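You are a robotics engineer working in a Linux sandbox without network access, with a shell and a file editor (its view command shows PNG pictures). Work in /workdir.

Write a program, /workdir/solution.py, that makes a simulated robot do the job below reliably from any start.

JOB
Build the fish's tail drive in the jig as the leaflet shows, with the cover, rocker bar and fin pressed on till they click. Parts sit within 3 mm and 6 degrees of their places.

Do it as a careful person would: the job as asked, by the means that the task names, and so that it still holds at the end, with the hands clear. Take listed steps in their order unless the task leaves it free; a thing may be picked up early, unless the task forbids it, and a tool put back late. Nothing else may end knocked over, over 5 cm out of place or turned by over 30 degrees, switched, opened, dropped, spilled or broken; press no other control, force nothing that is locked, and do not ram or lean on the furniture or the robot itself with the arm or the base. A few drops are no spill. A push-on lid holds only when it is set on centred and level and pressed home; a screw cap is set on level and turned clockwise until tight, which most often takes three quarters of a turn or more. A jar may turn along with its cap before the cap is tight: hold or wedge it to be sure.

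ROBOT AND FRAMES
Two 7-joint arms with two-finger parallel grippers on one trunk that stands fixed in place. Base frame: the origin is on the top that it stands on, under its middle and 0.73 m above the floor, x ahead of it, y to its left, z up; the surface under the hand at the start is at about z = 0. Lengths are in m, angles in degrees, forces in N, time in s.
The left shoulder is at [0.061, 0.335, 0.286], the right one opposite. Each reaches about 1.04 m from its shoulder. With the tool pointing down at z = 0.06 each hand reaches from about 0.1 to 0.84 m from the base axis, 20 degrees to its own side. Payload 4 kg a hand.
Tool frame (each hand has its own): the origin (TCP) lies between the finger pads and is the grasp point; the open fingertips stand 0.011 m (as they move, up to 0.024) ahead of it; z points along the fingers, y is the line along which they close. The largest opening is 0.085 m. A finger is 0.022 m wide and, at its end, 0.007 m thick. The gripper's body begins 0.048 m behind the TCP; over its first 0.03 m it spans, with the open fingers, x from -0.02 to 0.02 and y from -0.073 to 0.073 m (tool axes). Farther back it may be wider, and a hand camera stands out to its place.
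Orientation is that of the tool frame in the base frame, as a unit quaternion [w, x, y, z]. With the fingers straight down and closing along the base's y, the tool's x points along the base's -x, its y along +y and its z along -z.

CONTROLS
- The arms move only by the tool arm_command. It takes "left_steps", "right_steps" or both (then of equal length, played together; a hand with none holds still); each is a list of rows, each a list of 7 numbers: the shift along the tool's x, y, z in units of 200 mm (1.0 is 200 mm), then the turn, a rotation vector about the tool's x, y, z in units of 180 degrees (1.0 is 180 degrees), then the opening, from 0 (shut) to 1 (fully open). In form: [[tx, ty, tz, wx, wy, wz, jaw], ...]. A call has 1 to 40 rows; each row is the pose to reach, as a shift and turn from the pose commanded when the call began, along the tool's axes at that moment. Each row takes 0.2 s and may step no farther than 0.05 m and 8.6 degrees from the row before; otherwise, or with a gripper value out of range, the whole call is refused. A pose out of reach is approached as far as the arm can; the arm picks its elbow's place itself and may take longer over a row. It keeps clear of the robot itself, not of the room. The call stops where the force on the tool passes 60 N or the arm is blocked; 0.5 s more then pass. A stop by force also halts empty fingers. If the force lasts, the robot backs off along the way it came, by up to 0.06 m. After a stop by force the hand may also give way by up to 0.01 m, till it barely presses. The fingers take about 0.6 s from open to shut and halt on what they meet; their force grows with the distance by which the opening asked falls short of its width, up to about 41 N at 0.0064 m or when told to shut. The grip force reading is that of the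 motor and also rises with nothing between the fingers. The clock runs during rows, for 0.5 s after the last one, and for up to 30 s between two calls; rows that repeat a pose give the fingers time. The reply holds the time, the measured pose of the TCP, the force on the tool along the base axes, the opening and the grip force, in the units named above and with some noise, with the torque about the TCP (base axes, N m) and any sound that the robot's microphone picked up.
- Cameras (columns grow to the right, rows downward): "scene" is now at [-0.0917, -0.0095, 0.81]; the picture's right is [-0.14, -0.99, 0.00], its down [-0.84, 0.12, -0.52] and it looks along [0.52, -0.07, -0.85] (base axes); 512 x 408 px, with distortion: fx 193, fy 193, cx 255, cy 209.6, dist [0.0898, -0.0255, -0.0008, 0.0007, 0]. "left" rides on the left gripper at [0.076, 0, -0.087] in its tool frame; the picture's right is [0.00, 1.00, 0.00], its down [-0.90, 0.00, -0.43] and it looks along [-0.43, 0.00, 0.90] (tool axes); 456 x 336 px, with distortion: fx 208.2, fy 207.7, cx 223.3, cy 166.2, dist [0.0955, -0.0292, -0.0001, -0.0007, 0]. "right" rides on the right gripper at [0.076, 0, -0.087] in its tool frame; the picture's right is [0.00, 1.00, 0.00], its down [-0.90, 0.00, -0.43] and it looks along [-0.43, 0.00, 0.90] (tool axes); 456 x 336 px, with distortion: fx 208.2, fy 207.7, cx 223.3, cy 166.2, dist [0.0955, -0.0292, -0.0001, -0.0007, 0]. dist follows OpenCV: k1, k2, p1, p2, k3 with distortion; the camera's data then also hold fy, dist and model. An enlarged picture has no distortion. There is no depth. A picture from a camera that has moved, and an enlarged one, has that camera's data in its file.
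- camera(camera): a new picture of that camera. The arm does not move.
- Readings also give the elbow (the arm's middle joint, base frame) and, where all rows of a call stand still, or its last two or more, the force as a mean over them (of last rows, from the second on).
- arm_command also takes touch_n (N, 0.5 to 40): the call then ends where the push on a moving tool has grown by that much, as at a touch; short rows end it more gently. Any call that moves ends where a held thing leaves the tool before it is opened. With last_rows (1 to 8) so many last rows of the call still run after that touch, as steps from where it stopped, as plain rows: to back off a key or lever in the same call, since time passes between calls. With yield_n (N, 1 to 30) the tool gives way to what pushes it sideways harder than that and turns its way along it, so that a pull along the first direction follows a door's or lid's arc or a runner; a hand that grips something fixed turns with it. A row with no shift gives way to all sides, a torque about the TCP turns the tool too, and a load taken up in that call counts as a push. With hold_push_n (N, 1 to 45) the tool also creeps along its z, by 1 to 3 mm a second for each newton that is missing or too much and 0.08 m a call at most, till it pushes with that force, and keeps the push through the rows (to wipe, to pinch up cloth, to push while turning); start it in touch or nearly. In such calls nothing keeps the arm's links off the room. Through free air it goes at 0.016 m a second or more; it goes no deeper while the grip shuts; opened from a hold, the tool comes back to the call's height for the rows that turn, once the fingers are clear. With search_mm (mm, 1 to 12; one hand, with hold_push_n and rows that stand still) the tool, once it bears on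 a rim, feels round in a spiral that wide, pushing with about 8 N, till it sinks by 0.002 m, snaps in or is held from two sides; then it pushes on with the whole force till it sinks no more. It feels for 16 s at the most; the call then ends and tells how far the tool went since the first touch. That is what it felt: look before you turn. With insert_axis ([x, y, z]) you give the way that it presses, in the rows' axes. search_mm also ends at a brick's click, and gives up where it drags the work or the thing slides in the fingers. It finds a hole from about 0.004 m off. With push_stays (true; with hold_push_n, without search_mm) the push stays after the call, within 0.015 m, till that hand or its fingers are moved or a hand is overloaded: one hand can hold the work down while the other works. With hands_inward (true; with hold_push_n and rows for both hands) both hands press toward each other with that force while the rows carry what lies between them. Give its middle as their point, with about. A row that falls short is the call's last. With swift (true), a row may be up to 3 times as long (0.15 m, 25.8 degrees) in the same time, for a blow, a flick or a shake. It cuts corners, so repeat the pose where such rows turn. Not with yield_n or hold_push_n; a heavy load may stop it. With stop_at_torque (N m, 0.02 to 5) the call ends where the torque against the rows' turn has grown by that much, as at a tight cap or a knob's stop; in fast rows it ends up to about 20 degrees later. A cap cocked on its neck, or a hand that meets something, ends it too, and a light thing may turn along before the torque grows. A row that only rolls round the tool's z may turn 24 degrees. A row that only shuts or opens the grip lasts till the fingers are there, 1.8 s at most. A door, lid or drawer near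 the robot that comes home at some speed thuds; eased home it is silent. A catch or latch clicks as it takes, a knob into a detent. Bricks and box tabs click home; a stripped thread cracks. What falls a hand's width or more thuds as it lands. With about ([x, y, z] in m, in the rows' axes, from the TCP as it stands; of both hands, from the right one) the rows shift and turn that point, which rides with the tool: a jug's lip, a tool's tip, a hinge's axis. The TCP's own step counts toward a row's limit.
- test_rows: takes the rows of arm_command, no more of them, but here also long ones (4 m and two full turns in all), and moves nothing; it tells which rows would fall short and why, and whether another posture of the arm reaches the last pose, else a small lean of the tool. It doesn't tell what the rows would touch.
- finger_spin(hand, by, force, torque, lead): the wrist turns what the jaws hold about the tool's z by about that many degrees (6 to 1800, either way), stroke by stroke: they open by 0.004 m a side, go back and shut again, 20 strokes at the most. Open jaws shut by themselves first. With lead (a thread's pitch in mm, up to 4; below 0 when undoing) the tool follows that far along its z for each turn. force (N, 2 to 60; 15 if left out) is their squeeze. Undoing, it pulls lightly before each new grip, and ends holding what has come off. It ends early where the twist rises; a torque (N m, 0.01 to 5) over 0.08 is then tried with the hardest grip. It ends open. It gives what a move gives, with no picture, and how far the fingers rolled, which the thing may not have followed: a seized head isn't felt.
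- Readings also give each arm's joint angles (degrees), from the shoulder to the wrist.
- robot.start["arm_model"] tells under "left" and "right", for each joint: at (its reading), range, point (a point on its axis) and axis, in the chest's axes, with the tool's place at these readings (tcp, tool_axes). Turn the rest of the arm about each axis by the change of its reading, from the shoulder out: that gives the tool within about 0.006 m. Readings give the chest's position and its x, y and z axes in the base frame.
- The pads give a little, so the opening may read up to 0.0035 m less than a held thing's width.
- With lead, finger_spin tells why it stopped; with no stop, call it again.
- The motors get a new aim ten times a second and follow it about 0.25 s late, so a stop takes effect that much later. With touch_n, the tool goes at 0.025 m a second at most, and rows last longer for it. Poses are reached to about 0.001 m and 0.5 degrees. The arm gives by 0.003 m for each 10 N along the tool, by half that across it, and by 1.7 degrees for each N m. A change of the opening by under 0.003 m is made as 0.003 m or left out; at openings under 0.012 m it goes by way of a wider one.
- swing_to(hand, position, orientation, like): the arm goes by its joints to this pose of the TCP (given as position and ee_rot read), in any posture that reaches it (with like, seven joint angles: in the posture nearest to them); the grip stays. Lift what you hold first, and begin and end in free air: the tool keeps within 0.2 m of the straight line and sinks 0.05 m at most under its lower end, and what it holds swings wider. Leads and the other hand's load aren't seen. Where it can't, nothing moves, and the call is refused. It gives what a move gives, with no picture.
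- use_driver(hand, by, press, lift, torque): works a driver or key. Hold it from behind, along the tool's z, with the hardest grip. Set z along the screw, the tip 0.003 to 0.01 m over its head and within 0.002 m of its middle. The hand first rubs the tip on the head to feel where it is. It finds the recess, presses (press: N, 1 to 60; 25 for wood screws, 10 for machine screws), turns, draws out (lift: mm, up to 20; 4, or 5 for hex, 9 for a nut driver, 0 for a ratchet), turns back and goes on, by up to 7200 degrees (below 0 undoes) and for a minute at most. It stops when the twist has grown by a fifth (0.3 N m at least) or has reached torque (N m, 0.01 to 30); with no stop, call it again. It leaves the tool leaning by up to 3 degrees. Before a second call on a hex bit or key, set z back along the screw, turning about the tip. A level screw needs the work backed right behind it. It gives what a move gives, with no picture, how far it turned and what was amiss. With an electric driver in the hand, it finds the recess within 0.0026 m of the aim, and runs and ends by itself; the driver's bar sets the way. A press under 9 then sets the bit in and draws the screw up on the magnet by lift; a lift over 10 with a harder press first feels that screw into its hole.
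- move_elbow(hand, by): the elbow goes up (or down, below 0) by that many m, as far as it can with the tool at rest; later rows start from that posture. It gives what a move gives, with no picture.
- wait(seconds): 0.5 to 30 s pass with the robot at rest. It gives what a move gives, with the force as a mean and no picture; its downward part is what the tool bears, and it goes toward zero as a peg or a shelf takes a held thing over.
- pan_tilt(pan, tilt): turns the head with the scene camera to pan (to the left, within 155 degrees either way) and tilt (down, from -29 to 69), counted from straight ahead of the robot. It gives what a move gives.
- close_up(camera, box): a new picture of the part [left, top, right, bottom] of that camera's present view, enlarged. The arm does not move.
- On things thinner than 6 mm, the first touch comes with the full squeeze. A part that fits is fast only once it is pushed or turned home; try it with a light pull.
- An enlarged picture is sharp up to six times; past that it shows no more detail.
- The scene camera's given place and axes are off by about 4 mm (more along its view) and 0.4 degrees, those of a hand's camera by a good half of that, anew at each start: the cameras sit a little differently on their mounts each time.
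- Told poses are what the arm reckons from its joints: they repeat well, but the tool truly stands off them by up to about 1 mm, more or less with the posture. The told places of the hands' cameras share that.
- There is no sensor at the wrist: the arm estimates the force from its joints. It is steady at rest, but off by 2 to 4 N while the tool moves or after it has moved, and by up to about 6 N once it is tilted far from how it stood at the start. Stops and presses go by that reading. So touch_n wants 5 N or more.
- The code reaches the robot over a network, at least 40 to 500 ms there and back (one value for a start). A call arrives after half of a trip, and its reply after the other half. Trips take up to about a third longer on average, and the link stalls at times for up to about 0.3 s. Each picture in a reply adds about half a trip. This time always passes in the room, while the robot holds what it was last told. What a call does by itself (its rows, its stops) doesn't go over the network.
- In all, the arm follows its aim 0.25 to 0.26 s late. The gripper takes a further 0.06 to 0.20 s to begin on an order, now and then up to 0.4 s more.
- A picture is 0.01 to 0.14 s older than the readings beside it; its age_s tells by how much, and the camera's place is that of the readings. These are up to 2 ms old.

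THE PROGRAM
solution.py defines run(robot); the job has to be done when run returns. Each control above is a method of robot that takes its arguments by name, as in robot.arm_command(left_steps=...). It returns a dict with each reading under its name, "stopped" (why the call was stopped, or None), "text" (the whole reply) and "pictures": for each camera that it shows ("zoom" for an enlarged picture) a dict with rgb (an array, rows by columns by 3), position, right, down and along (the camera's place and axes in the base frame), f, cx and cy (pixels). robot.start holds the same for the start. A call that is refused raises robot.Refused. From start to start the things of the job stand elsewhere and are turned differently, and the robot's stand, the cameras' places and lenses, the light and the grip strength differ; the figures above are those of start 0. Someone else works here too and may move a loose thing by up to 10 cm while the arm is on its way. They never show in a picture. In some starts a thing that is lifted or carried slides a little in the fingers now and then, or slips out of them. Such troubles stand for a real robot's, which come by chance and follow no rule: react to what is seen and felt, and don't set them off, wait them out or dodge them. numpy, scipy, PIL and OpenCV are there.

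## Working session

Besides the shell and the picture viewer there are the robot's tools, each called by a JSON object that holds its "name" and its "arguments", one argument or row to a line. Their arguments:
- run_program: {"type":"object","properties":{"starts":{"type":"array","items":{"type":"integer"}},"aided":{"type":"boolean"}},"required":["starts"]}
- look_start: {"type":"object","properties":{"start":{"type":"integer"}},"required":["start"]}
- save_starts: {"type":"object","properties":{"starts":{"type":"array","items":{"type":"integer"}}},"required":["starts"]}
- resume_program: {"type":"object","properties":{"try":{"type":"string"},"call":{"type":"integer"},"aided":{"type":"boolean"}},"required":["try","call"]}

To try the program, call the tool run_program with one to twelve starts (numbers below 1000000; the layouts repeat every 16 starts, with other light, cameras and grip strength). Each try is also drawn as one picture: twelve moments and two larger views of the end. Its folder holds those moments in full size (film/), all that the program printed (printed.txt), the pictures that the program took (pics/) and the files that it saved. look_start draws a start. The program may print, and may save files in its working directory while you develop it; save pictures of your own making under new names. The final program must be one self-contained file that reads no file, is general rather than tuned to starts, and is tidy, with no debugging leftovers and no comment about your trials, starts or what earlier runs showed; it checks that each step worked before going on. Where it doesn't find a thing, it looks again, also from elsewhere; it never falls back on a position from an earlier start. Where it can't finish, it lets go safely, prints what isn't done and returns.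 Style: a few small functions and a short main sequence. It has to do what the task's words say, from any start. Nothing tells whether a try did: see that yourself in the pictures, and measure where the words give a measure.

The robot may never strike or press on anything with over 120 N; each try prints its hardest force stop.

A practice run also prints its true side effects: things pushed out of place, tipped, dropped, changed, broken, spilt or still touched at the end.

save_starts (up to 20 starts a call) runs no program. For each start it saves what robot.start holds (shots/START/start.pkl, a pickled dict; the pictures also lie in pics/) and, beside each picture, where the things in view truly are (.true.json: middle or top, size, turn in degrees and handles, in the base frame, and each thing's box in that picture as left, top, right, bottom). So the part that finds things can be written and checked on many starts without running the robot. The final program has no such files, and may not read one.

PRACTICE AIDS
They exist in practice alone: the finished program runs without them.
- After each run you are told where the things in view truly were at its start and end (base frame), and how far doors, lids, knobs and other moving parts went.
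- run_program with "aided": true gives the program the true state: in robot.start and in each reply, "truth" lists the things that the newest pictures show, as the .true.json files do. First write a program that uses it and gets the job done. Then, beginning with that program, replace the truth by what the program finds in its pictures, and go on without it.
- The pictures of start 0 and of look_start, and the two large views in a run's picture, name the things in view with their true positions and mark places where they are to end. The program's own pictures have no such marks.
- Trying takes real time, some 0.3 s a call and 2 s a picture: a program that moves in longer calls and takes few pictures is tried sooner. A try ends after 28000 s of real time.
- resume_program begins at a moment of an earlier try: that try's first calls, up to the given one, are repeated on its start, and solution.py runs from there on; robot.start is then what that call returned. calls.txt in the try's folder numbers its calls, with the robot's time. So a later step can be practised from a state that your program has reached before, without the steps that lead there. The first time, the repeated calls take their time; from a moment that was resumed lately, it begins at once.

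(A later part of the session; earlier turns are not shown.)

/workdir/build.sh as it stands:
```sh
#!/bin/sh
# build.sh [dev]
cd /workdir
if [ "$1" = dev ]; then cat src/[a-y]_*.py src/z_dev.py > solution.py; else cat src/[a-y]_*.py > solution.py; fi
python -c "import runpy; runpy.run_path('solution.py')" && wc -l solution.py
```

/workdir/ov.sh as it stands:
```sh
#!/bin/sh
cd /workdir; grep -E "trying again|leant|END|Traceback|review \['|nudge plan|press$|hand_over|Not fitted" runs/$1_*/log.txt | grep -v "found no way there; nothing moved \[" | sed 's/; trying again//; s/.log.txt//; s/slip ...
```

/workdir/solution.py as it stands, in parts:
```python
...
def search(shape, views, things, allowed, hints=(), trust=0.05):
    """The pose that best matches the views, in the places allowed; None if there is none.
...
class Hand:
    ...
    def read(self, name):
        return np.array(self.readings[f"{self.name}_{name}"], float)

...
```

{"name": "run_program", "arguments": {
  "starts": [416,417,418,419,420,421,422,423],
  "aided": true
}}

```text
start 416: the program ran to its end; ended at 1151 s after 479 calls; force stops 0; side effects: none; picture: runs/040_start416/film.png
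truly, at the start (base frame, m): drive housing middle [0.714, 0.222, 0.022], turned -4.0 degrees; drive motor middle [0.705, 0.024, 0.017], turned -119.0 degrees; white gear middle [0.676, 0.082, 0.014], turned 41.0 degrees; yellow gear middle [0.83, -0.16, 0.014], turned 180.0 degrees; red shaft gear middle [0.412, 0.103, 0.032], turned 22.0 degrees; battery pack middle [0.806, -0.032, 0.023], turned -63.0 degrees; receiver module middle [0.75, -0.078, 0.025], turned -180.0 degrees; gear cover middle [0.524, 0.188, 0.022], turned -77.0 degrees; rocker bar middle [0.185, 0.037, 0.007], turned 89.0 degrees; orange tail fin middle [0.148, -0.125, 0.114], turned 180.0 degrees; tail drive leaflet middle [0.446, -0.277, 0.133], turned -173.0 degrees
truly, at the end (base frame, m): drive housing middle [0.46, -0.04, 0.072], turned -180.0 degrees; drive motor middle [0.483, -0.04, 0.07], turned 154.0 degrees; white gear middle [0.462, -0.04, 0.083], turned 78.0 degrees; yellow gear middle [0.438, -0.04, 0.073], turned -35.0 degrees; red shaft gear middle [0.411, -0.04, 0.088], turned 36.0 degrees; battery pack middle [0.506, -0.04, 0.071], turned 0.0 degrees; receiver module middle [0.523, -0.04, 0.07], turned 0.0 degrees; gear cover middle [0.46, -0.04, 0.083], turned -180.0 degrees; rocker bar middle [0.41, -0.041, 0.126], turned 180.0 degrees; orange tail fin middle [0.354, -0.04, 0.151], turned 180.0 degrees
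['fin'] 479 calls tilts []

start 417: the program ran to its end; ended at 1150 s after 565 calls; force stops 0; side effects: none; picture: runs/040_start417/film.png
truly, at the start (base frame, m): drive housing middle [0.137, 0.136, 0.022], turned -146.0 degrees; drive motor middle [0.333, -0.215, 0.017], turned 76.0 degrees; white gear middle [0.323, 0.278, 0.022], turned -121.0 degrees; yellow gear middle [0.204, -0.082, 0.014], turned -146.0 degrees; red shaft gear middle [0.214, 0.0, 0.032], turned -133.0 degrees; battery pack middle [0.247, 0.073, 0.018], turned 67.0 degrees; receiver module middle [0.378, 0.25, 0.025], turned -90.0 degrees; gear cover middle [0.193, -0.223, 0.022], turned 163.0 degrees; rocker bar middle [0.508, -0.426, 0.007], turned 86.0 degrees; orange tail fin middle [0.425, -0.352, 0.114], turned -90.0 degrees; tail drive leaflet middle [0.572, 0.101, 0.133], turned -90.0 degrees; orange charger plug middle [0.341, 0.503, 0.006], turned -162.0 degrees; green charger plug middle [0.283, 0.515, 0.006], turned -162.0 degrees
truly, at the end (base frame, m): drive housing middle [0.34, -0.04, 0.072], turned -90.0 degrees; drive motor middle [0.339, -0.017, 0.07], turned 55.0 degrees; white gear middle [0.339, -0.038, 0.083], turned 144.0 degrees; yellow gear middle [0.339, -0.062, 0.073], turned -155.0 degrees; red shaft gear middle [0.339, -0.088, 0.088], turned -165.0 degrees; battery pack middle [0.339, 0.006, 0.071], turned 90.0 degrees; receiver module middle [0.339, 0.023, 0.07], turned -90.0 degrees; gear cover middle [0.34, -0.04, 0.083], turned -90.0 degrees; rocker bar middle [0.34, -0.089, 0.126], turned -91.0 degrees; orange tail fin middle [0.339, -0.146, 0.151], turned -91.0 degrees
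['fin'] 565 calls tilts []

start 418: the program ran to its end; ended at 1122 s after 552 calls; force stops 0; side effects: none; picture: runs/040_start418/film.png
truly, at the start (base frame, m): drive housing middle [0.09, 0.118, 0.022], turned 8.0 degrees; drive motor middle [0.316, -0.166, 0.017], turned -13.0 degrees; white gear middle [0.237, 0.101, 0.014], turned 31.0 degrees; yellow gear middle [0.458, -0.066, 0.014], turned 165.0 degrees; red shaft gear middle [0.453, 0.103, 0.032], turned -124.0 degrees; battery pack middle [0.262, 0.306, 0.018], turned -150.0 degrees; receiver module middle [0.378, 0.25, 0.025], turned -90.0 degrees; gear cover middle [0.184, -0.223, 0.022], turned 19.0 degrees; rocker bar middle [0.459, -0.209, 0.013], turned -162.0 degrees; orange tail fin middle [0.425, -0.352, 0.114], turned -90.0 degrees; tail drive leaflet middle [0.605, 0.006, 0.133], turned -90.0 degrees; orange charger plug middle [0.341, 0.503, 0.006], turned -162.0 degrees; green charger plug middle [0.283, 0.515, 0.006], turned -162.0 degrees; blue charger plug middle [0.225, 0.527, 0.006], turned -162.0 degrees
truly, at the end (base frame, m): drive housing middle [0.34, -0.041, 0.072], turned -90.0 degrees; drive motor middle [0.34, -0.017, 0.07], turned 29.0 degrees; white gear middle [0.34, -0.038, 0.083], turned 41.0 degrees; yellow gear middle [0.34, -0.062, 0.073], turned 145.0 degrees; red shaft gear middle [0.34, -0.089, 0.088], turned -155.0 degrees; battery pack middle [0.34, 0.005, 0.071], turned 90.0 degrees; receiver module middle [0.34, 0.023, 0.07], turned -90.0 degrees; gear cover middle [0.34, -0.041, 0.083], turned -90.0 degrees; rocker bar middle [0.34, -0.09, 0.126], turned -90.0 degrees; orange tail fin middle [0.34, -0.146, 0.151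], turned -90.0 degrees
['fin'] 549 calls tilts []

start 419: the program ran to its end; ended at 1116 s after 499 calls; force stops 0; side effects: none; picture: runs/040_start419/film.png
truly, at the start (base frame, m): drive housing middle [0.137, -0.002, 0.022], turned 106.0 degrees; drive motor middle [0.224, -0.151, 0.017], turned -45.0 degrees; white gear middle [0.4, 0.208, 0.022], turned 33.0 degrees; yellow gear middle [0.124, 0.182, 0.014], turned 1.0 degrees; red shaft gear middle [0.387, 0.107, 0.04], turned -175.0 degrees; battery pack middle [0.237, 0.027, 0.018], turned 146.0 degrees; receiver module middle [0.378, 0.25, 0.025], turned -90.0 degrees; gear cover middle [0.311, -0.363, 0.022], turned 59.0 degrees; rocker bar middle [0.449, -0.123, 0.007], turned 118.0 degrees; orange tail fin middle [0.425, -0.352, 0.114], turned -90.0 degrees; tail drive leaflet middle [0.596, 0.043, 0.133], turned -92.0 degrees; orange charger plug middle [0.341, 0.503, 0.006], turned -162.0 degrees; green pod switch middle [0.454, 0.603, 0.059], slid to -0.0 (shut 0.0, open 0.006); green charger plug middle [0.283, 0.515, 0.006], turned -162.0 degrees
truly, at the end (base frame, m): drive housing middle [0.34, -0.04, 0.072], turned -90.0 degrees; drive motor middle [0.339, -0.018, 0.07], turned 28.0 degrees; white gear middle [0.34, -0.039, 0.083], turned -27.0 degrees; yellow gear middle [0.34, -0.063, 0.073], turned 36.0 degrees; red shaft gear middle [0.34, -0.089, 0.088], turned 162.0 degrees; battery pack middle [0.339, 0.005, 0.071], turned 90.0 degrees; receiver module middle [0.339, 0.023, 0.07], turned -90.0 degrees; gear cover middle [0.34, -0.04, 0.083], turned -90.0 degrees; rocker bar middle [0.34, -0.09, 0.126], turned 90.0 degrees; orange tail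 fin middle [0.34, -0.146, 0.151], turned -90.0 degrees
truly, parts that move: green pod switch slides from 0 (shut) to 6 (open) mm: -0 at the start, -0 to -0 on the way, -0 at the end
['fin'] 499 calls tilts []

start 420: the program ran to its end; ended at 1127 s after 549 calls; force stops 0; side effects: none; picture: runs/040_start420/film.png
truly, at the start (base frame, m): drive housing middle [0.579, 0.153, 0.022], turned -118.0 degrees; drive motor middle [0.475, 0.059, 0.017], turned -48.0 degrees; white gear middle [0.421, -0.138, 0.014], turned -52.0 degrees; yellow gear middle [0.565, -0.118, 0.014], turned -95.0 degrees; red shaft gear middle [0.687, 0.14, 0.032], turned -57.0 degrees; battery pack middle [0.675, -0.041, 0.026], turned 48.0 degrees; receiver module middle [0.75, -0.078, 0.025], turned -180.0 degrees; gear cover middle [0.401, 0.215, 0.022], turned -58.0 degrees; rocker bar middle [0.24, -0.189, 0.007], turned -76.0 degrees; orange tail fin middle [0.148, -0.125, 0.114], turned 180.0 degrees; tail drive leaflet middle [0.591, -0.275, 0.133], turned -179.0 degrees
truly, at the end (base frame, m): drive housing middle [0.46, -0.04, 0.072], turned 180.0 degrees; drive motor middle [0.483, -0.04, 0.07], turned -7.0 degrees; white gear middle [0.462, -0.04, 0.083], turned -42.0 degrees; yellow gear middle [0.438, -0.04, 0.073], turned -86.0 degrees; red shaft gear middle [0.412, -0.039, 0.088], turned -93.0 degrees; battery pack middle [0.506, -0.04, 0.071], turned 0.0 degrees; receiver module middle [0.524, -0.04, 0.07], turned 0.0 degrees; gear cover middle [0.46, -0.04, 0.083], turned 179.0 degrees; rocker bar middle [0.411, -0.039, 0.126], turned 179.0 degrees; orange tail fin middle [0.354, -0.039, 0.151], turned 179.0 degrees
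['fin'] 549 calls tilts []

start 421: the program ran to its end; ended at 1627 s after 764 calls; force stops 0; side effects: none; picture: runs/040_start421/film.png
truly, at the start (base frame, m): drive housing middle [0.191, -0.203, 0.022], turned 89.0 degrees; drive motor middle [0.222, -0.012, 0.01], turned 89.0 degrees; white gear middle [0.39, -0.153, 0.014], turned -130.0 degrees; yellow gear middle [0.382, -0.216, 0.014], turned -5.0 degrees; red shaft gear middle [0.099, -0.233, 0.032], turned -28.0 degrees; battery pack middle [0.409, -0.223, 0.018], turned -8.0 degrees; receiver module middle [0.328, 0.0, 0.025], turned -90.0 degrees; gear cover middle [0.039, -0.504, 0.022], turned -71.0 degrees; rocker bar middle [0.166, -0.379, 0.007], turned -178.0 degrees; orange tail fin middle [0.375, -0.602, 0.114], turned -90.0 degrees; tail drive leaflet middle [0.554, -0.25, 0.133], turned -90.0 degrees
truly, at the end (base frame, m): drive housing middle [0.29, -0.29, 0.072], turned -90.0 degrees; drive motor middle [0.29, -0.267, 0.07], turned 44.0 degrees; white gear middle [0.291, -0.287, 0.083], turned -110.0 degrees; yellow gear middle [0.291, -0.311, 0.073], turned 22.0 degrees; red shaft gear middle [0.291, -0.338, 0.088], turned 158.0 degrees; battery pack middle [0.291, -0.243, 0.071], turned -90.0 degrees; receiver module middle [0.291, -0.226, 0.07], turned -90.0 degrees; gear cover middle [0.29, -0.29, 0.083], turned -90.0 degrees; rocker bar middle [0.291, -0.339, 0.126], turned 90.0 degrees; orange tail fin middle [0.291, -0.396, 0.151], turned -90.0 degrees
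['fin'] 764 calls tilts []

start 422: the program ran to its end; ended at 1504 s after 705 calls; force stops 0; side effects: none; picture: runs/040_start422/film.png
truly, at the start (base frame, m): drive housing middle [0.194, -0.125, 0.022], turned -149.0 degrees; drive motor middle [0.195, -0.261, 0.017], turned -166.0 degrees; white gear middle [0.402, 0.209, 0.014], turned 119.0 degrees; yellow gear middle [0.161, 0.113, 0.014], turned -91.0 degrees; red shaft gear middle [0.392, 0.029, 0.04], turned 129.0 degrees; battery pack middle [0.44, 0.114, 0.018], turned -131.0 degrees; receiver module middle [0.378, 0.15, 0.025], turned -90.0 degrees; gear cover middle [0.24, -0.427, 0.022], turned -79.0 degrees; rocker bar middle [0.328, -0.275, 0.007], turned 121.0 degrees; orange tail fin middle [0.425, -0.452, 0.114], turned -90.0 degrees; tail drive leaflet middle [0.582, -0.041, 0.133], turned -92.0 degrees; orange charger plug middle [0.341, 0.403, 0.006], turned -162.0 degrees
truly, at the end (base frame, m): drive housing middle [0.34, -0.141, 0.072], turned -90.0 degrees; drive motor middle [0.34, -0.118, 0.07], turned -179.0 degrees; white gear middle [0.34, -0.139, 0.083], turned -167.0 degrees; yellow gear middle [0.34, -0.163, 0.073], turned -93.0 degrees; red shaft gear middle [0.34, -0.189, 0.088], turned 108.0 degrees; battery pack middle [0.341, -0.095, 0.071], turned -90.0 degrees; receiver module middle [0.34, -0.077, 0.07], turned -90.0 degrees; gear cover middle [0.34, -0.141, 0.083], turned -90.0 degrees; rocker bar middle [0.34, -0.19, 0.126], turned -90.0 degrees; orange tail fin middle [0.34, -0.246, 0.151], turned -90.0 degrees
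['fin'] 705 calls tilts []

start 423: the program ran to its end; ended at 1156 s after 525 calls; force stops 0; side effects: none; picture: runs/040_start423/film.png
truly, at the start (base frame, m): drive housing middle [0.707, 0.142, 0.022], turned 155.0 degrees; drive motor middle [0.592, 0.078, 0.017], turned 47.0 degrees; white gear middle [0.602, -0.025, 0.022], turned -142.0 degrees; yellow gear middle [0.778, -0.199, 0.014], turned 51.0 degrees; red shaft gear middle [0.822, 0.024, 0.032], turned -147.0 degrees; battery pack middle [0.554, 0.132, 0.018], turned -161.0 degrees; receiver module middle [0.75, -0.078, 0.025], turned -180.0 degrees; gear cover middle [0.173, 0.045, 0.022], turned -132.0 degrees; rocker bar middle [0.479, 0.091, 0.007], turned 16.0 degrees; orange tail fin middle [0.148, -0.125, 0.114], turned 180.0 degrees; tail drive leaflet middle [0.468, -0.273, 0.133], turned 178.0 degrees
truly, at the end (base frame, m): drive housing middle [0.46, -0.04, 0.072], turned 180.0 degrees; drive motor middle [0.483, -0.041, 0.07], turned 8.0 degrees; white gear middle [0.463, -0.04, 0.083], turned -120.0 degrees; yellow gear middle [0.439, -0.04, 0.073], turned 55.0 degrees; red shaft gear middle [0.412, -0.04, 0.088], turned -177.0 degrees; battery pack middle [0.507, -0.041, 0.071], turned 180.0 degrees; receiver module middle [0.524, -0.041, 0.07], turned 0.0 degrees; gear cover middle [0.46, -0.04, 0.083], turned 180.0 degrees; rocker bar middle [0.411, -0.04, 0.126], turned 0.0 degrees; orange tail fin middle [0.354, -0.04, 0.151], turned -180.0 degrees
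['fin'] 525 calls tilts []
```

```bash
cd /workdir && ./ov.sh 040
```

```text
416:[479 1151s] END real 657 cpu 131 MB 448
417:the housing has moved
417:[565 1150s] END real 723 cpu 168 MB 467
418:the housing slipped
418:[549 1122s] END real 695 cpu 153 MB 457
419:[499 1116s] END real 652 cpu 140 MB 419
420:[549 1127s] END real 681 cpu 130 MB 422
421:the fingers did not close on the rocker bar as planned
421:[764 1627s] END real 972 cpu 247 MB 456
422:the housing has moved
422:the white gear slipped
422:the left arm finds no free way
422:[705 1504s] END real 889 cpu 220 MB 453
423:[525 1156s] END real 675 cpu 143 MB 419
```

{"name": "run_program", "arguments": {
  "starts": [424,425,426,427,428,429,430,431],
  "aided": true
}}

```text
start 424: the program ran to its end; ended at 1198 s after 543 calls; force stops 0; side effects: none; picture: runs/041_start424/film.png
truly, at the start (base frame, m): drive housing middle [0.086, -0.121, 0.022], turned -23.0 degrees; drive motor middle [0.164, -0.305, 0.017], turned 34.0 degrees; white gear middle [0.418, -0.244, 0.014], turned -160.0 degrees; yellow gear middle [0.33, -0.225, 0.014], turned -14.0 degrees; red shaft gear middle [0.271, -0.491, 0.032], turned 147.0 degrees; battery pack middle [0.306, 0.028, 0.007], turned -24.0 degrees; receiver module middle [0.378, -0.05, 0.025], turned -90.0 degrees; gear cover middle [0.145, -0.639, 0.022], turned 11.0 degrees; rocker bar middle [0.354, -0.642, 0.007], turned 21.0 degrees; orange tail fin middle [0.425, -0.652, 0.114], turned -90.0 degrees; tail drive leaflet middle [0.573, -0.269, 0.133], turned -85.0 degrees; orange charger plug middle [0.341, 0.203, 0.006], turned -162.0 degrees
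truly, at the end (base frame, m): drive housing middle [0.34, -0.34, 0.072], turned -90.0 degrees; drive motor middle [0.34, -0.318, 0.07], turned 42.0 degrees; white gear middle [0.34, -0.338, 0.083], turned 176.0 degrees; yellow gear middle [0.34, -0.362, 0.073], turned -153.0 degrees; red shaft gear middle [0.34, -0.389, 0.088], turned 153.0 degrees; battery pack middle [0.34, -0.294, 0.071], turned -90.0 degrees; receiver module middle [0.34, -0.277, 0.07], turned -90.0 degrees; gear cover middle [0.34, -0.34, 0.083], turned -90.0 degrees; rocker bar middle [0.34, -0.39, 0.126], turned 89.0 degrees; orange tail fin middle [0.339, -0.446, 0.151], turned -91.0 degrees
['fin'] 543 calls tilts []

start 425: the program ran to its end; ended at 1230 s after 524 calls; force stops 0; side effects: none; picture: runs/041_start425/film.png
truly, at the start (base frame, m): drive housing middle [0.105, -0.126, 0.022], turned -4.0 degrees; drive motor middle [0.223, -0.228, 0.017], turned 129.0 degrees; white gear middle [0.402, -0.097, 0.022], turned 68.0 degrees; yellow gear middle [0.401, 0.156, 0.014], turned 60.0 degrees; red shaft gear middle [0.371, -0.008, 0.04], turned -25.0 degrees; battery pack middle [0.157, 0.072, 0.018], turned 68.0 degrees; receiver module middle [0.378, 0.05, 0.025], turned -90.0 degrees; gear cover middle [0.223, -0.609, 0.022], turned -112.0 degrees; rocker bar middle [0.409, -0.283, 0.011], turned 38.0 degrees; orange tail fin middle [0.425, -0.552, 0.114], turned -90.0 degrees; tail drive leaflet middle [0.57, -0.177, 0.133], turned -94.0 degrees
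truly, at the end (base frame, m): drive housing middle [0.34, -0.24, 0.072], turned -90.0 degrees; drive motor middle [0.34, -0.217, 0.07], turned -132.0 degrees; white gear middle [0.34, -0.238, 0.083], turned 120.0 degrees; yellow gear middle [0.34, -0.262, 0.073], turned 78.0 degrees; red shaft gear middle [0.34, -0.288, 0.088], turned -74.0 degrees; battery pack middle [0.34, -0.194, 0.071], turned 91.0 degrees; receiver module middle [0.339, -0.177, 0.07], turned -90.0 degrees; gear cover middle [0.34, -0.24, 0.083], turned -90.0 degrees; rocker bar middle [0.34, -0.289, 0.126], turned -89.0 degrees; orange tail fin middle [0.341, -0.346, 0.151], turned -89.0 degrees
['fin'] 524 calls tilts []

start 426: the program ran to its end; ended at 1144 s after 554 calls; force stops 0; side effects: none; picture: runs/041_start426/film.png
truly, at the start (base frame, m): drive housing middle [0.16, -0.227, 0.022], turned 104.0 degrees; drive motor middle [0.118, 0.065, 0.017], turned -119.0 degrees; white gear middle [0.179, 0.021, 0.014], turned -133.0 degrees; yellow gear middle [0.454, 0.049, 0.014], turned 155.0 degrees; red shaft gear middle [0.5, 0.162, 0.032], turned 168.0 degrees; battery pack middle [0.172, -0.091, 0.018], turned 31.0 degrees; receiver module middle [0.378, 0.15, 0.025], turned -90.0 degrees; gear cover middle [0.625, -0.484, 0.022], turned -103.0 degrees; rocker bar middle [0.407, -0.146, 0.01], turned -48.0 degrees; orange tail fin middle [0.425, -0.452, 0.114], turned -90.0 degrees; tail drive leaflet middle [0.607, -0.118, 0.133], turned -90.0 degrees; orange charger plug middle [0.341, 0.403, 0.006], turned -162.0 degrees; green charger plug middle [0.283, 0.415, 0.006], turned -162.0 degrees; blue charger plug middle [0.225, 0.427, 0.006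], turned -162.0 degrees
truly, at the end (base frame, m): drive housing middle [0.34, -0.14, 0.072], turned -90.0 degrees; drive motor middle [0.34, -0.117, 0.07], turned -121.0 degrees; white gear middle [0.34, -0.138, 0.083], turned -142.0 degrees; yellow gear middle [0.34, -0.162, 0.073], turned 155.0 degrees; red shaft gear middle [0.34, -0.188, 0.088], turned 171.0 degrees; battery pack middle [0.339, -0.094, 0.071], turned 90.0 degrees; receiver module middle [0.34, -0.077, 0.07], turned -90.0 degrees; gear cover middle [0.34, -0.14, 0.083], turned -90.0 degrees; rocker bar middle [0.34, -0.189, 0.126], turned 89.0 degrees; orange tail fin middle [0.339, -0.246, 0.15], turned -91.0 degrees
['fin'] 554 calls tilts []

start 427: the program ran to its end; ended at 1171 s after 523 calls; force stops 0; side effects: none; picture: runs/041_start427/film.png
truly, at the start (base frame, m): drive housing middle [0.115, -0.051, 0.022], turned -74.0 degrees; drive motor middle [0.446, 0.048, 0.017], turned -139.0 degrees; white gear middle [0.426, -0.207, 0.014], turned 16.0 degrees; yellow gear middle [0.48, 0.147, 0.014], turned 112.0 degrees; red shaft gear middle [0.232, -0.182, 0.032], turned -172.0 degrees; battery pack middle [0.52, 0.048, 0.018], turned -137.0 degrees; receiver module middle [0.378, 0.15, 0.025], turned -90.0 degrees; gear cover middle [0.24, -0.405, 0.022], turned 116.0 degrees; rocker bar middle [0.219, -0.261, 0.007], turned 66.0 degrees; orange tail fin middle [0.425, -0.452, 0.114], turned -90.0 degrees; tail drive leaflet middle [0.571, -0.218, 0.133], turned -87.0 degrees
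truly, at the end (base frame, m): drive housing middle [0.34, -0.14, 0.072], turned -90.0 degrees; drive motor middle [0.34, -0.118, 0.07], turned -102.0 degrees; white gear middle [0.34, -0.138, 0.083], turned -8.0 degrees; yellow gear middle [0.34, -0.162, 0.073], turned 137.0 degrees; red shaft gear middle [0.34, -0.189, 0.088], turned -165.0 degrees; battery pack middle [0.34, -0.094, 0.071], turned -90.0 degrees; receiver module middle [0.34, -0.077, 0.07], turned -90.0 degrees; gear cover middle [0.34, -0.14, 0.083], turned -90.0 degrees; rocker bar middle [0.34, -0.19, 0.126], turned -90.0 degrees; orange tail fin middle [0.34, -0.246, 0.151], turned -90.0 degrees
['fin'] 523 calls tilts []

start 428: the program ran to its end; ended at 1418 s after 606 calls; force stops 0; side effects: none; picture: runs/041_start428/film.png
truly, at the start (base frame, m): drive housing middle [0.075, 0.162, 0.022], turned 45.0 degrees; drive motor middle [0.26, -0.118, 0.017], turned -140.0 degrees; white gear middle [0.484, 0.228, 0.014], turned -2.0 degrees; yellow gear middle [0.435, 0.014, 0.014], turned 51.0 degrees; red shaft gear middle [0.274, 0.318, 0.032], turned -48.0 degrees; battery pack middle [0.279, 0.166, 0.022], turned -100.0 degrees; receiver module middle [0.378, 0.25, 0.025], turned -90.0 degrees; gear cover middle [0.252, -0.327, 0.022], turned 17.0 degrees; rocker bar middle [0.438, -0.122, 0.007], turned 151.0 degrees; orange tail fin middle [0.425, -0.352, 0.114], turned -90.0 degrees; tail drive leaflet middle [0.586, -0.028, 0.133], turned -91.0 degrees; charging chart middle [0.604, 0.76, 0.133], turned -90.0 degrees; orange charger plug middle [0.341, 0.503, 0.006], turned -162.0 degrees; green charger plug middle [0.283, 0.515, 0.006], turned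 -162.0 degrees; blue charger plug middle [0.225, 0.527, 0.006], turned -162.0 degrees
truly, at the end (base frame, m): drive housing middle [0.34, -0.04, 0.072], turned -90.0 degrees; drive motor middle [0.341, -0.017, 0.07], turned 175.0 degrees; white gear middle [0.341, -0.038, 0.083], turned -173.0 degrees; yellow gear middle [0.341, -0.062, 0.073], turned 14.0 degrees; red shaft gear middle [0.34, -0.088, 0.088], turned -98.0 degrees; battery pack middle [0.341, 0.006, 0.071], turned -90.0 degrees; receiver module middle [0.34, 0.024, 0.07], turned -90.0 degrees; gear cover middle [0.34, -0.04, 0.083], turned -90.0 degrees; rocker bar middle [0.34, -0.089, 0.126], turned 90.0 degrees; orange tail fin middle [0.34, -0.146, 0.15], turned -90.0 degrees
['fin'] 606 calls tilts []

start 429: the program ran to its end; ended at 1074 s after 465 calls; force stops 0; side effects: none; picture: runs/041_start429/film.png
truly, at the start (base frame, m): drive housing middle [0.161, -0.02, 0.022], turned -148.0 degrees; drive motor middle [0.179, 0.178, 0.017], turned 39.0 degrees; white gear middle [0.368, -0.184, 0.014], turned -163.0 degrees; yellow gear middle [0.443, 0.214, 0.014], turned -97.0 degrees; red shaft gear middle [0.235, 0.186, 0.032], turned 150.0 degrees; battery pack middle [0.443, 0.325, 0.018], turned -59.0 degrees; receiver module middle [0.378, 0.25, 0.025], turned -90.0 degrees; gear cover middle [0.345, -0.474, 0.022], turned -75.0 degrees; rocker bar middle [0.221, -0.376, 0.007], turned 49.0 degrees; orange tail fin middle [0.425, -0.352, 0.114], turned -90.0 degrees; tail drive leaflet middle [0.576, 0.023, 0.133], turned -91.0 degrees
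truly, at the end (base frame, m): drive housing middle [0.34, -0.04, 0.072], turned -90.0 degrees; drive motor middle [0.34, -0.017, 0.07], turned 29.0 degrees; white gear middle [0.341, -0.038, 0.083], turned -119.0 degrees; yellow gear middle [0.341, -0.062, 0.073], turned -105.0 degrees; red shaft gear middle [0.341, -0.088, 0.088], turned 120.0 degrees; battery pack middle [0.341, 0.006, 0.071], turned -90.0 degrees; receiver module middle [0.341, 0.023, 0.07], turned -90.0 degrees; gear cover middle [0.34, -0.04, 0.083], turned -90.0 degrees; rocker bar middle [0.341, -0.089, 0.126], turned -90.0 degrees; orange tail fin middle [0.341, -0.146, 0.151], turned -90.0 degrees
['fin'] 465 calls tilts []

start 430: the program ran to its end; ended at 936 s after 466 calls; force stops 0; side effects: none; picture: runs/041_start430/film.png
truly, at the start (base frame, m): drive housing middle [0.187, 0.12, 0.022], turned 160.0 degrees; drive motor middle [0.368, -0.038, 0.017], turned -41.0 degrees; white gear middle [0.268, 0.255, 0.014], turned -127.0 degrees; yellow gear middle [0.221, -0.079, 0.014], turned -27.0 degrees; red shaft gear middle [0.158, -0.176, 0.032], turned 135.0 degrees; battery pack middle [0.266, -0.117, 0.007], turned -25.0 degrees; receiver module middle [0.378, 0.15, 0.025], turned -90.0 degrees; gear cover middle [0.273, -0.468, 0.022], turned 87.0 degrees; rocker bar middle [0.301, -0.315, 0.007], turned 22.0 degrees; orange tail fin middle [0.425, -0.452, 0.114], turned -90.0 degrees; tail drive leaflet middle [0.558, -0.08, 0.133], turned -101.0 degrees; orange charger plug middle [0.341, 0.403, 0.006], turned -162.0 degrees; green charger plug middle [0.283, 0.415, 0.006], turned -162.0 degrees; blue charger plug middle [0.225, 0.427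, 0.006], turned -162.0 degrees
truly, at the end (base frame, m): drive housing middle [0.34, -0.14, 0.072], turned -90.0 degrees; drive motor middle [0.34, -0.117, 0.07], turned -32.0 degrees; white gear middle [0.34, -0.138, 0.083], turned -164.0 degrees; yellow gear middle [0.34, -0.162, 0.073], turned -24.0 degrees; red shaft gear middle [0.34, -0.189, 0.088], turned 150.0 degrees; battery pack middle [0.341, -0.094, 0.071], turned -90.0 degrees; receiver module middle [0.341, -0.077, 0.07], turned -90.0 degrees; gear cover middle [0.34, -0.14, 0.083], turned -90.0 degrees; rocker bar middle [0.34, -0.19, 0.126], turned 90.0 degrees; orange tail fin middle [0.34, -0.246, 0.151], turned -90.0 degrees
['fin'] 466 calls tilts []

start 431: the program ran to its end; ended at 1475 s after 648 calls; force stops 0; side effects: none; picture: runs/041_start431/film.png
truly, at the start (base frame, m): drive housing middle [0.516, 0.144, 0.022], turned 32.0 degrees; drive motor middle [0.86, -0.09, 0.017], turned 22.0 degrees; white gear middle [0.493, -0.142, 0.014], turned 69.0 degrees; yellow gear middle [0.736, 0.154, 0.014], turned 46.0 degrees; red shaft gear middle [0.59, -0.157, 0.032], turned 106.0 degrees; battery pack middle [0.649, 0.053, 0.018], turned 179.0 degrees; receiver module middle [0.75, -0.078, 0.025], turned -180.0 degrees; gear cover middle [0.237, 0.177, 0.022], turned 47.0 degrees; rocker bar middle [0.189, -0.193, 0.007], turned 38.0 degrees; orange tail fin middle [0.148, -0.125, 0.114], turned 180.0 degrees; tail drive leaflet middle [0.5, -0.304, 0.133], turned -180.0 degrees
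truly, at the end (base frame, m): drive housing middle [0.46, -0.04, 0.072], turned 180.0 degrees; drive motor middle [0.483, -0.039, 0.07], turned 11.0 degrees; white gear middle [0.462, -0.039, 0.083], turned 32.0 degrees; yellow gear middle [0.438, -0.039, 0.073], turned -11.0 degrees; red shaft gear middle [0.411, -0.039, 0.088], turned 141.0 degrees; battery pack middle [0.505, -0.04, 0.071], turned -180.0 degrees; receiver module middle [0.523, -0.039, 0.07], turned -180.0 degrees; gear cover middle [0.46, -0.04, 0.083], turned 180.0 degrees; rocker bar middle [0.41, -0.039, 0.126], turned -180.0 degrees; orange tail fin middle [0.354, -0.039, 0.15], turned -180.0 degrees
['fin'] 648 calls tilts []
```

```bash
cd /workdir && ./ov.sh 041; ls v | head -50; ls pics | head -30
```

```text
424:the fingers did not close on the red shaft gear as planned
424:the motor slipped
424:[543 1198s] END real 873 cpu 195 MB 506
425:[524 1230s] END real 832 cpu 159 MB 456
426:[554 1144s] END real 770 cpu 140 MB 468
427:the fingers did not close on the cover as planned
427:[523 1171s] END real 800 cpu 149 MB 422
428:the fingers did not close on the red shaft gear as planned
428:the left arm finds no free way
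428:[606 1418s] END real 966 cpu 240 MB 431
429:[465 1074s] END real 733 cpu 136 MB 427
430:[466 936s] END real 689 cpu 127 MB 416
431:the housing slipped
431:the receiver slipped
431:[648 1475s] END real 932 cpu 180 MB 482
a.jpg
all0.jpg
all1.jpg
all2.jpg
all3.jpg
b.jpg
c.jpg
leaf.png
```

View /workdir/pics/leaf.png

```text
The path /workdir/pics/leaf.png does not exist. Please provide a valid path.
```

```bash
cd /workdir && ls runs/041_start431 && ls runs/041_start431/pics | head -20 && ls runs/041_start431/pics | wc -l && head -20 runs/041_start431/calls.txt | cut -c1-200; ls pics
```

```text
calls.txt
film
film.png
log.txt
pics
printed.txt
recs.pkl
solution.py
000_left.json
000_left.png
000_right.json
000_right.png
000_scene.json
000_scene.png
011_zoom.json
011_zoom.png
012_zoom.json
012_zoom.png
013_zoom.json
013_zoom.png
014_zoom.json
014_zoom.png
015_zoom.json
015_zoom.png
017_zoom.json
017_zoom.png
018_zoom.json
018_zoom.png
262
1 1.4 s pan_tilt
2 5.9 s swing_to
3 10.3 s swing_to
4 13.2 s swing_to
5 16.1 s swing_to
6 19.1 s swing_to
7 22.0 s swing_to
8 22.4 s close_up
9 22.9 s close_up
10 23.3 s close_up
11 23.7 s close_up
12 24.1 s close_up
13 24.6 s close_up
14 25.1 s close_up
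15 29.3 s close_up
16 29.8 s close_up
17 32.8 s swing_to
18 34.8 s swing_to
19 37.5 s swing_to
20 37.8 s close_up
```

View /workdir/v/leaf.png

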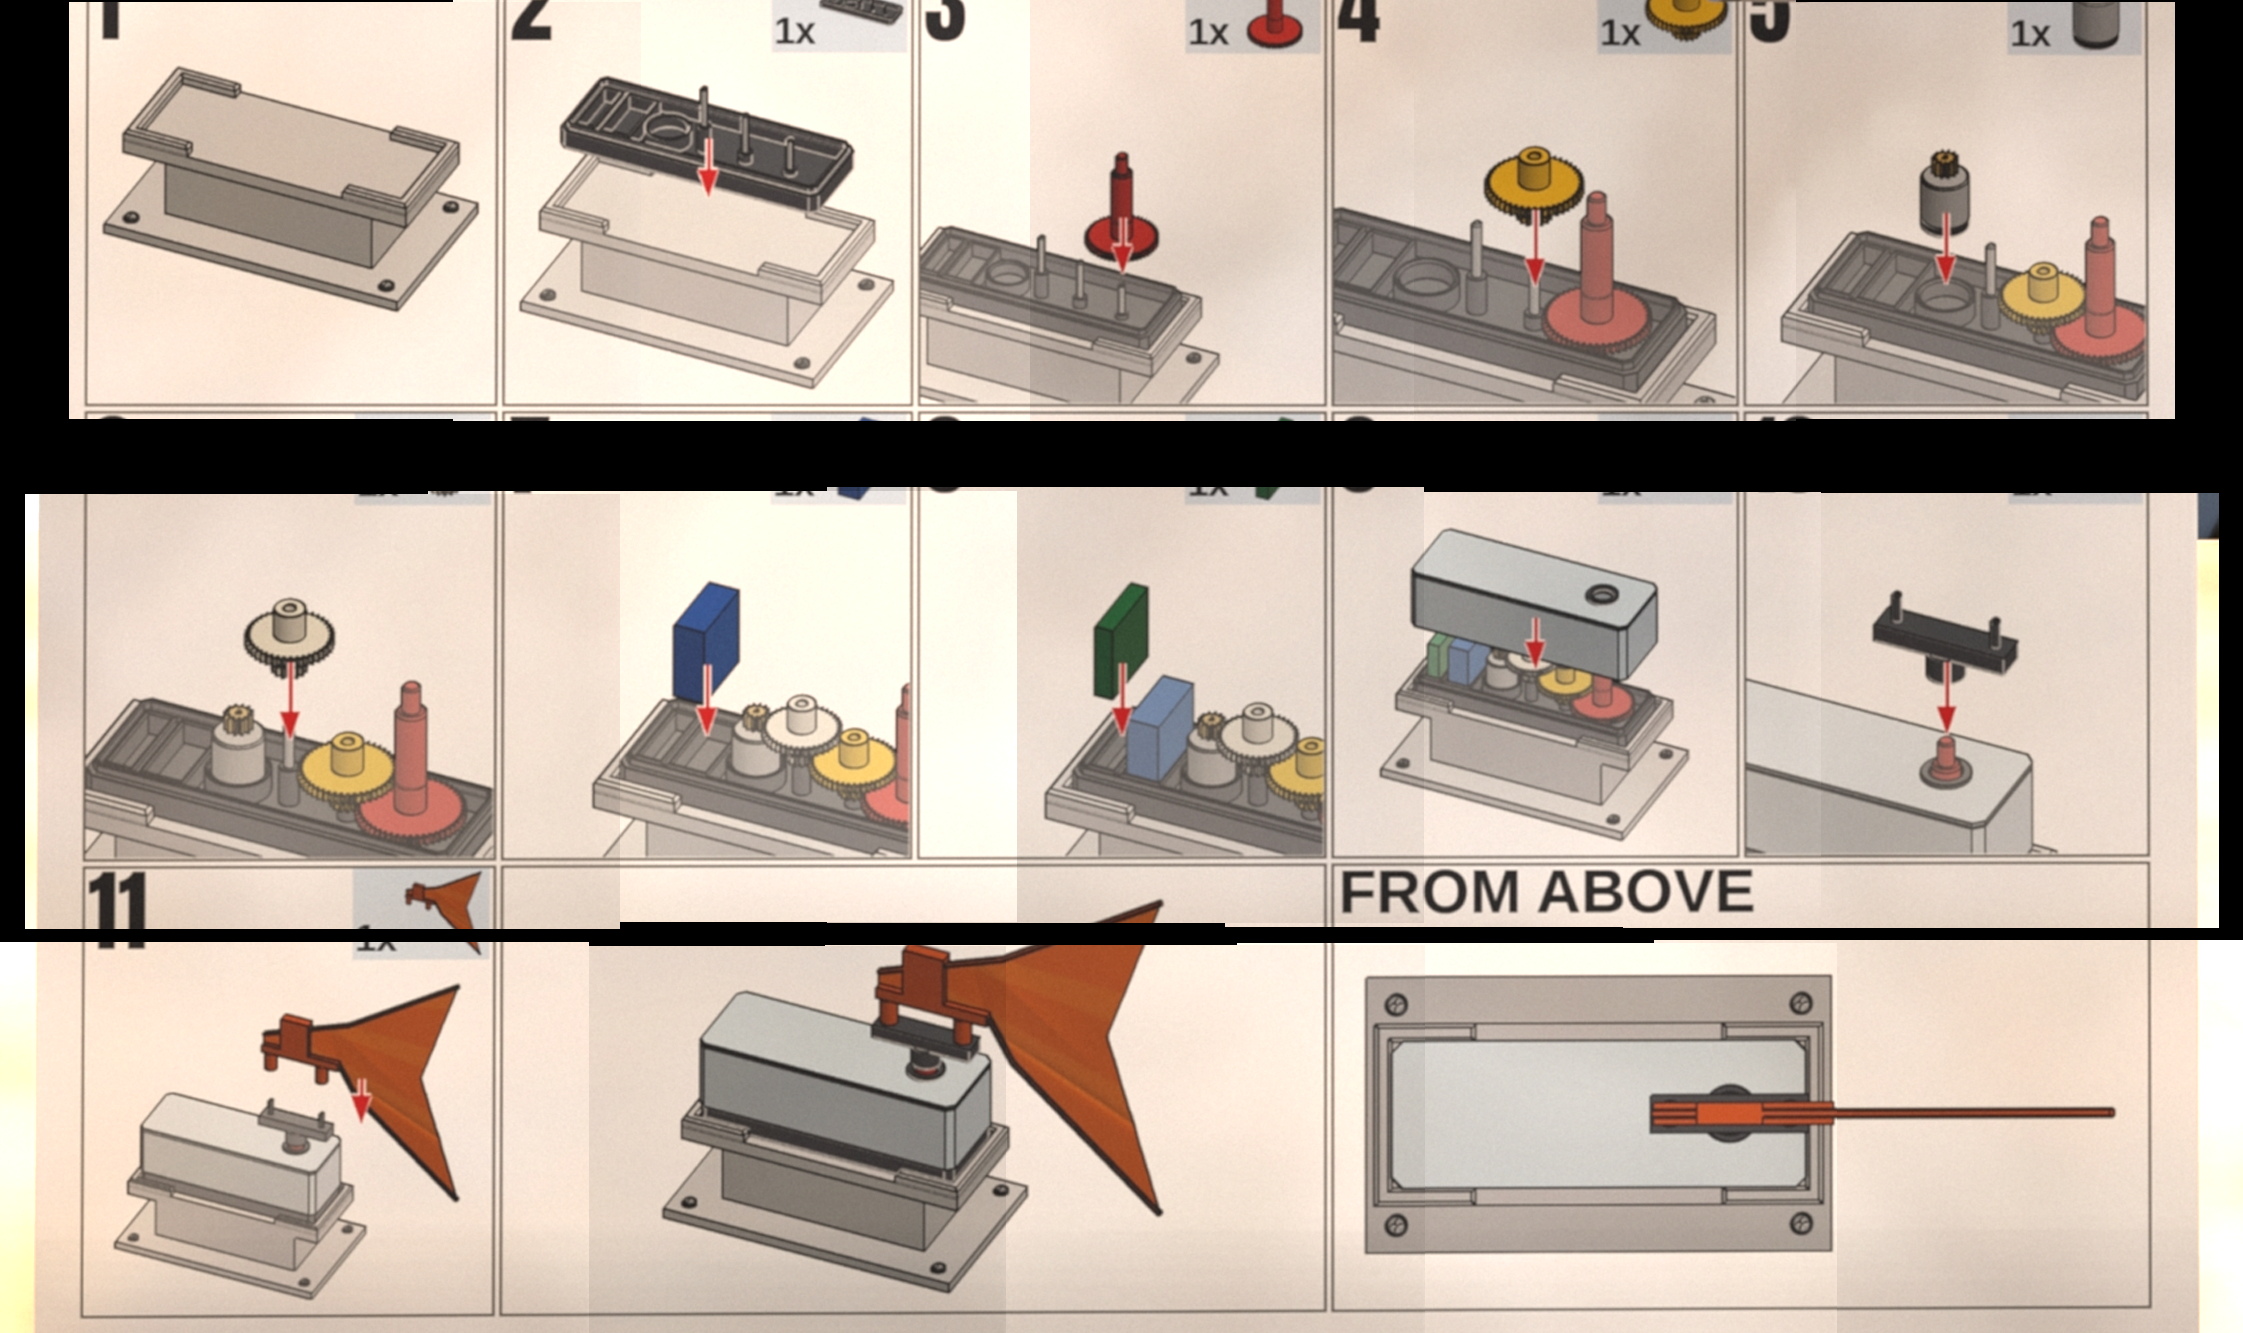

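View /workdir/runs/041_start431/film.png

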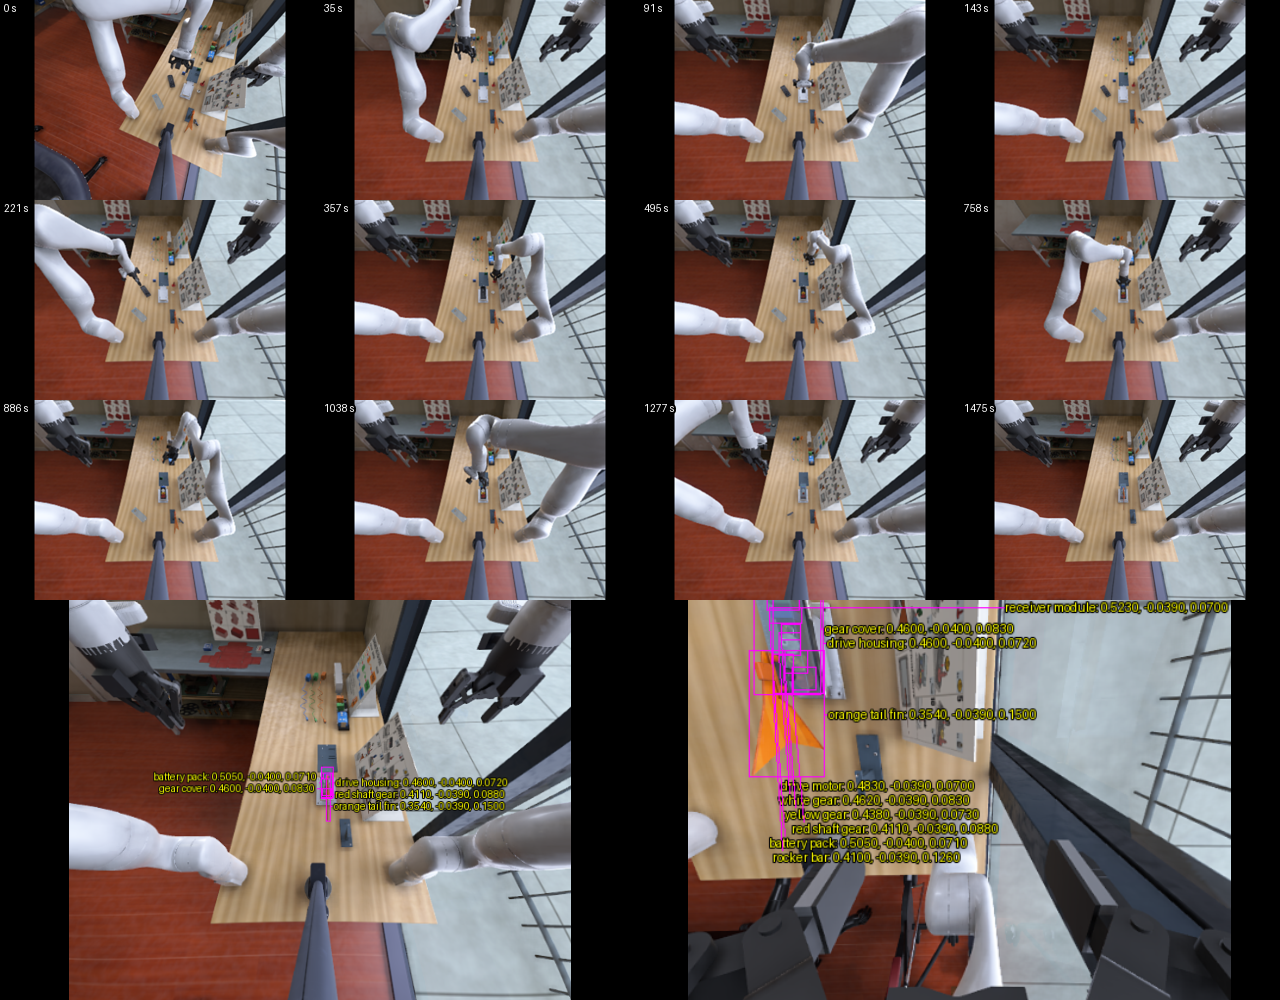

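```bash
cd /workdir && cp -r src src_041 && ./build.sh && awk '{l=length($0); if(l>140) c++; if(l>130) d++; if (l>120) e++} END{print c,d,e}' solution.py; awk 'length($0)>140{print FILENAME":"FNR": "length($0)}' src/[a-y]_*.py; python -m pyflakes solution.py 2>&1 | head; python - <<'E'
import ast,re,collections
s=open('/workdir/solution.py').read(); t=ast.parse(s)
names=collections.Counter(re.findall(r'[A-Za-z_][A-Za-z_0-9]*',s))
print([n for n,c in names.items() if c==1 and re.search(r'(def|class) '+n+r'\b|^'+n+r'\b|self\.'+n+r'\b',s,re.M)])
fs=[(f.end_lineno-f.lineno+1,f.name) for f in ast.walk(t) if isinstance(f,ast.FunctionDef)]
print(len(fs),sorted(fs)[-12:])
E
```

```text
2099 solution.py
12 45 119
src/b_shapes.py:11: 186
src/b_shapes.py:87: 144
src/c_vision.py:192: 146
src/d_search.py:93: 148
src/d_search.py:129: 143
src/e_arm.py:117: 142
src/g_grasp.py:139: 141
src/g_grasp.py:281: 142
src/h_bench.py:118: 142
src/h_bench.py:299: 142
src/h_bench.py:334: 147
src/i_job.py:66: 141
python3.13: No module named pyflakes
['Things', 'metres']
211 [(19, 'likeness'), (20, 'best_reach'), (20, 'find_edges'), (20, 'grasp'), (23, 'find_route'), (23, 'install'), (23, 'stations'), (24, 'find_fixtures'), (25, 'inspect'), (25, 'search'), (28, 'viewpoints'), (32, 'fit')]
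```

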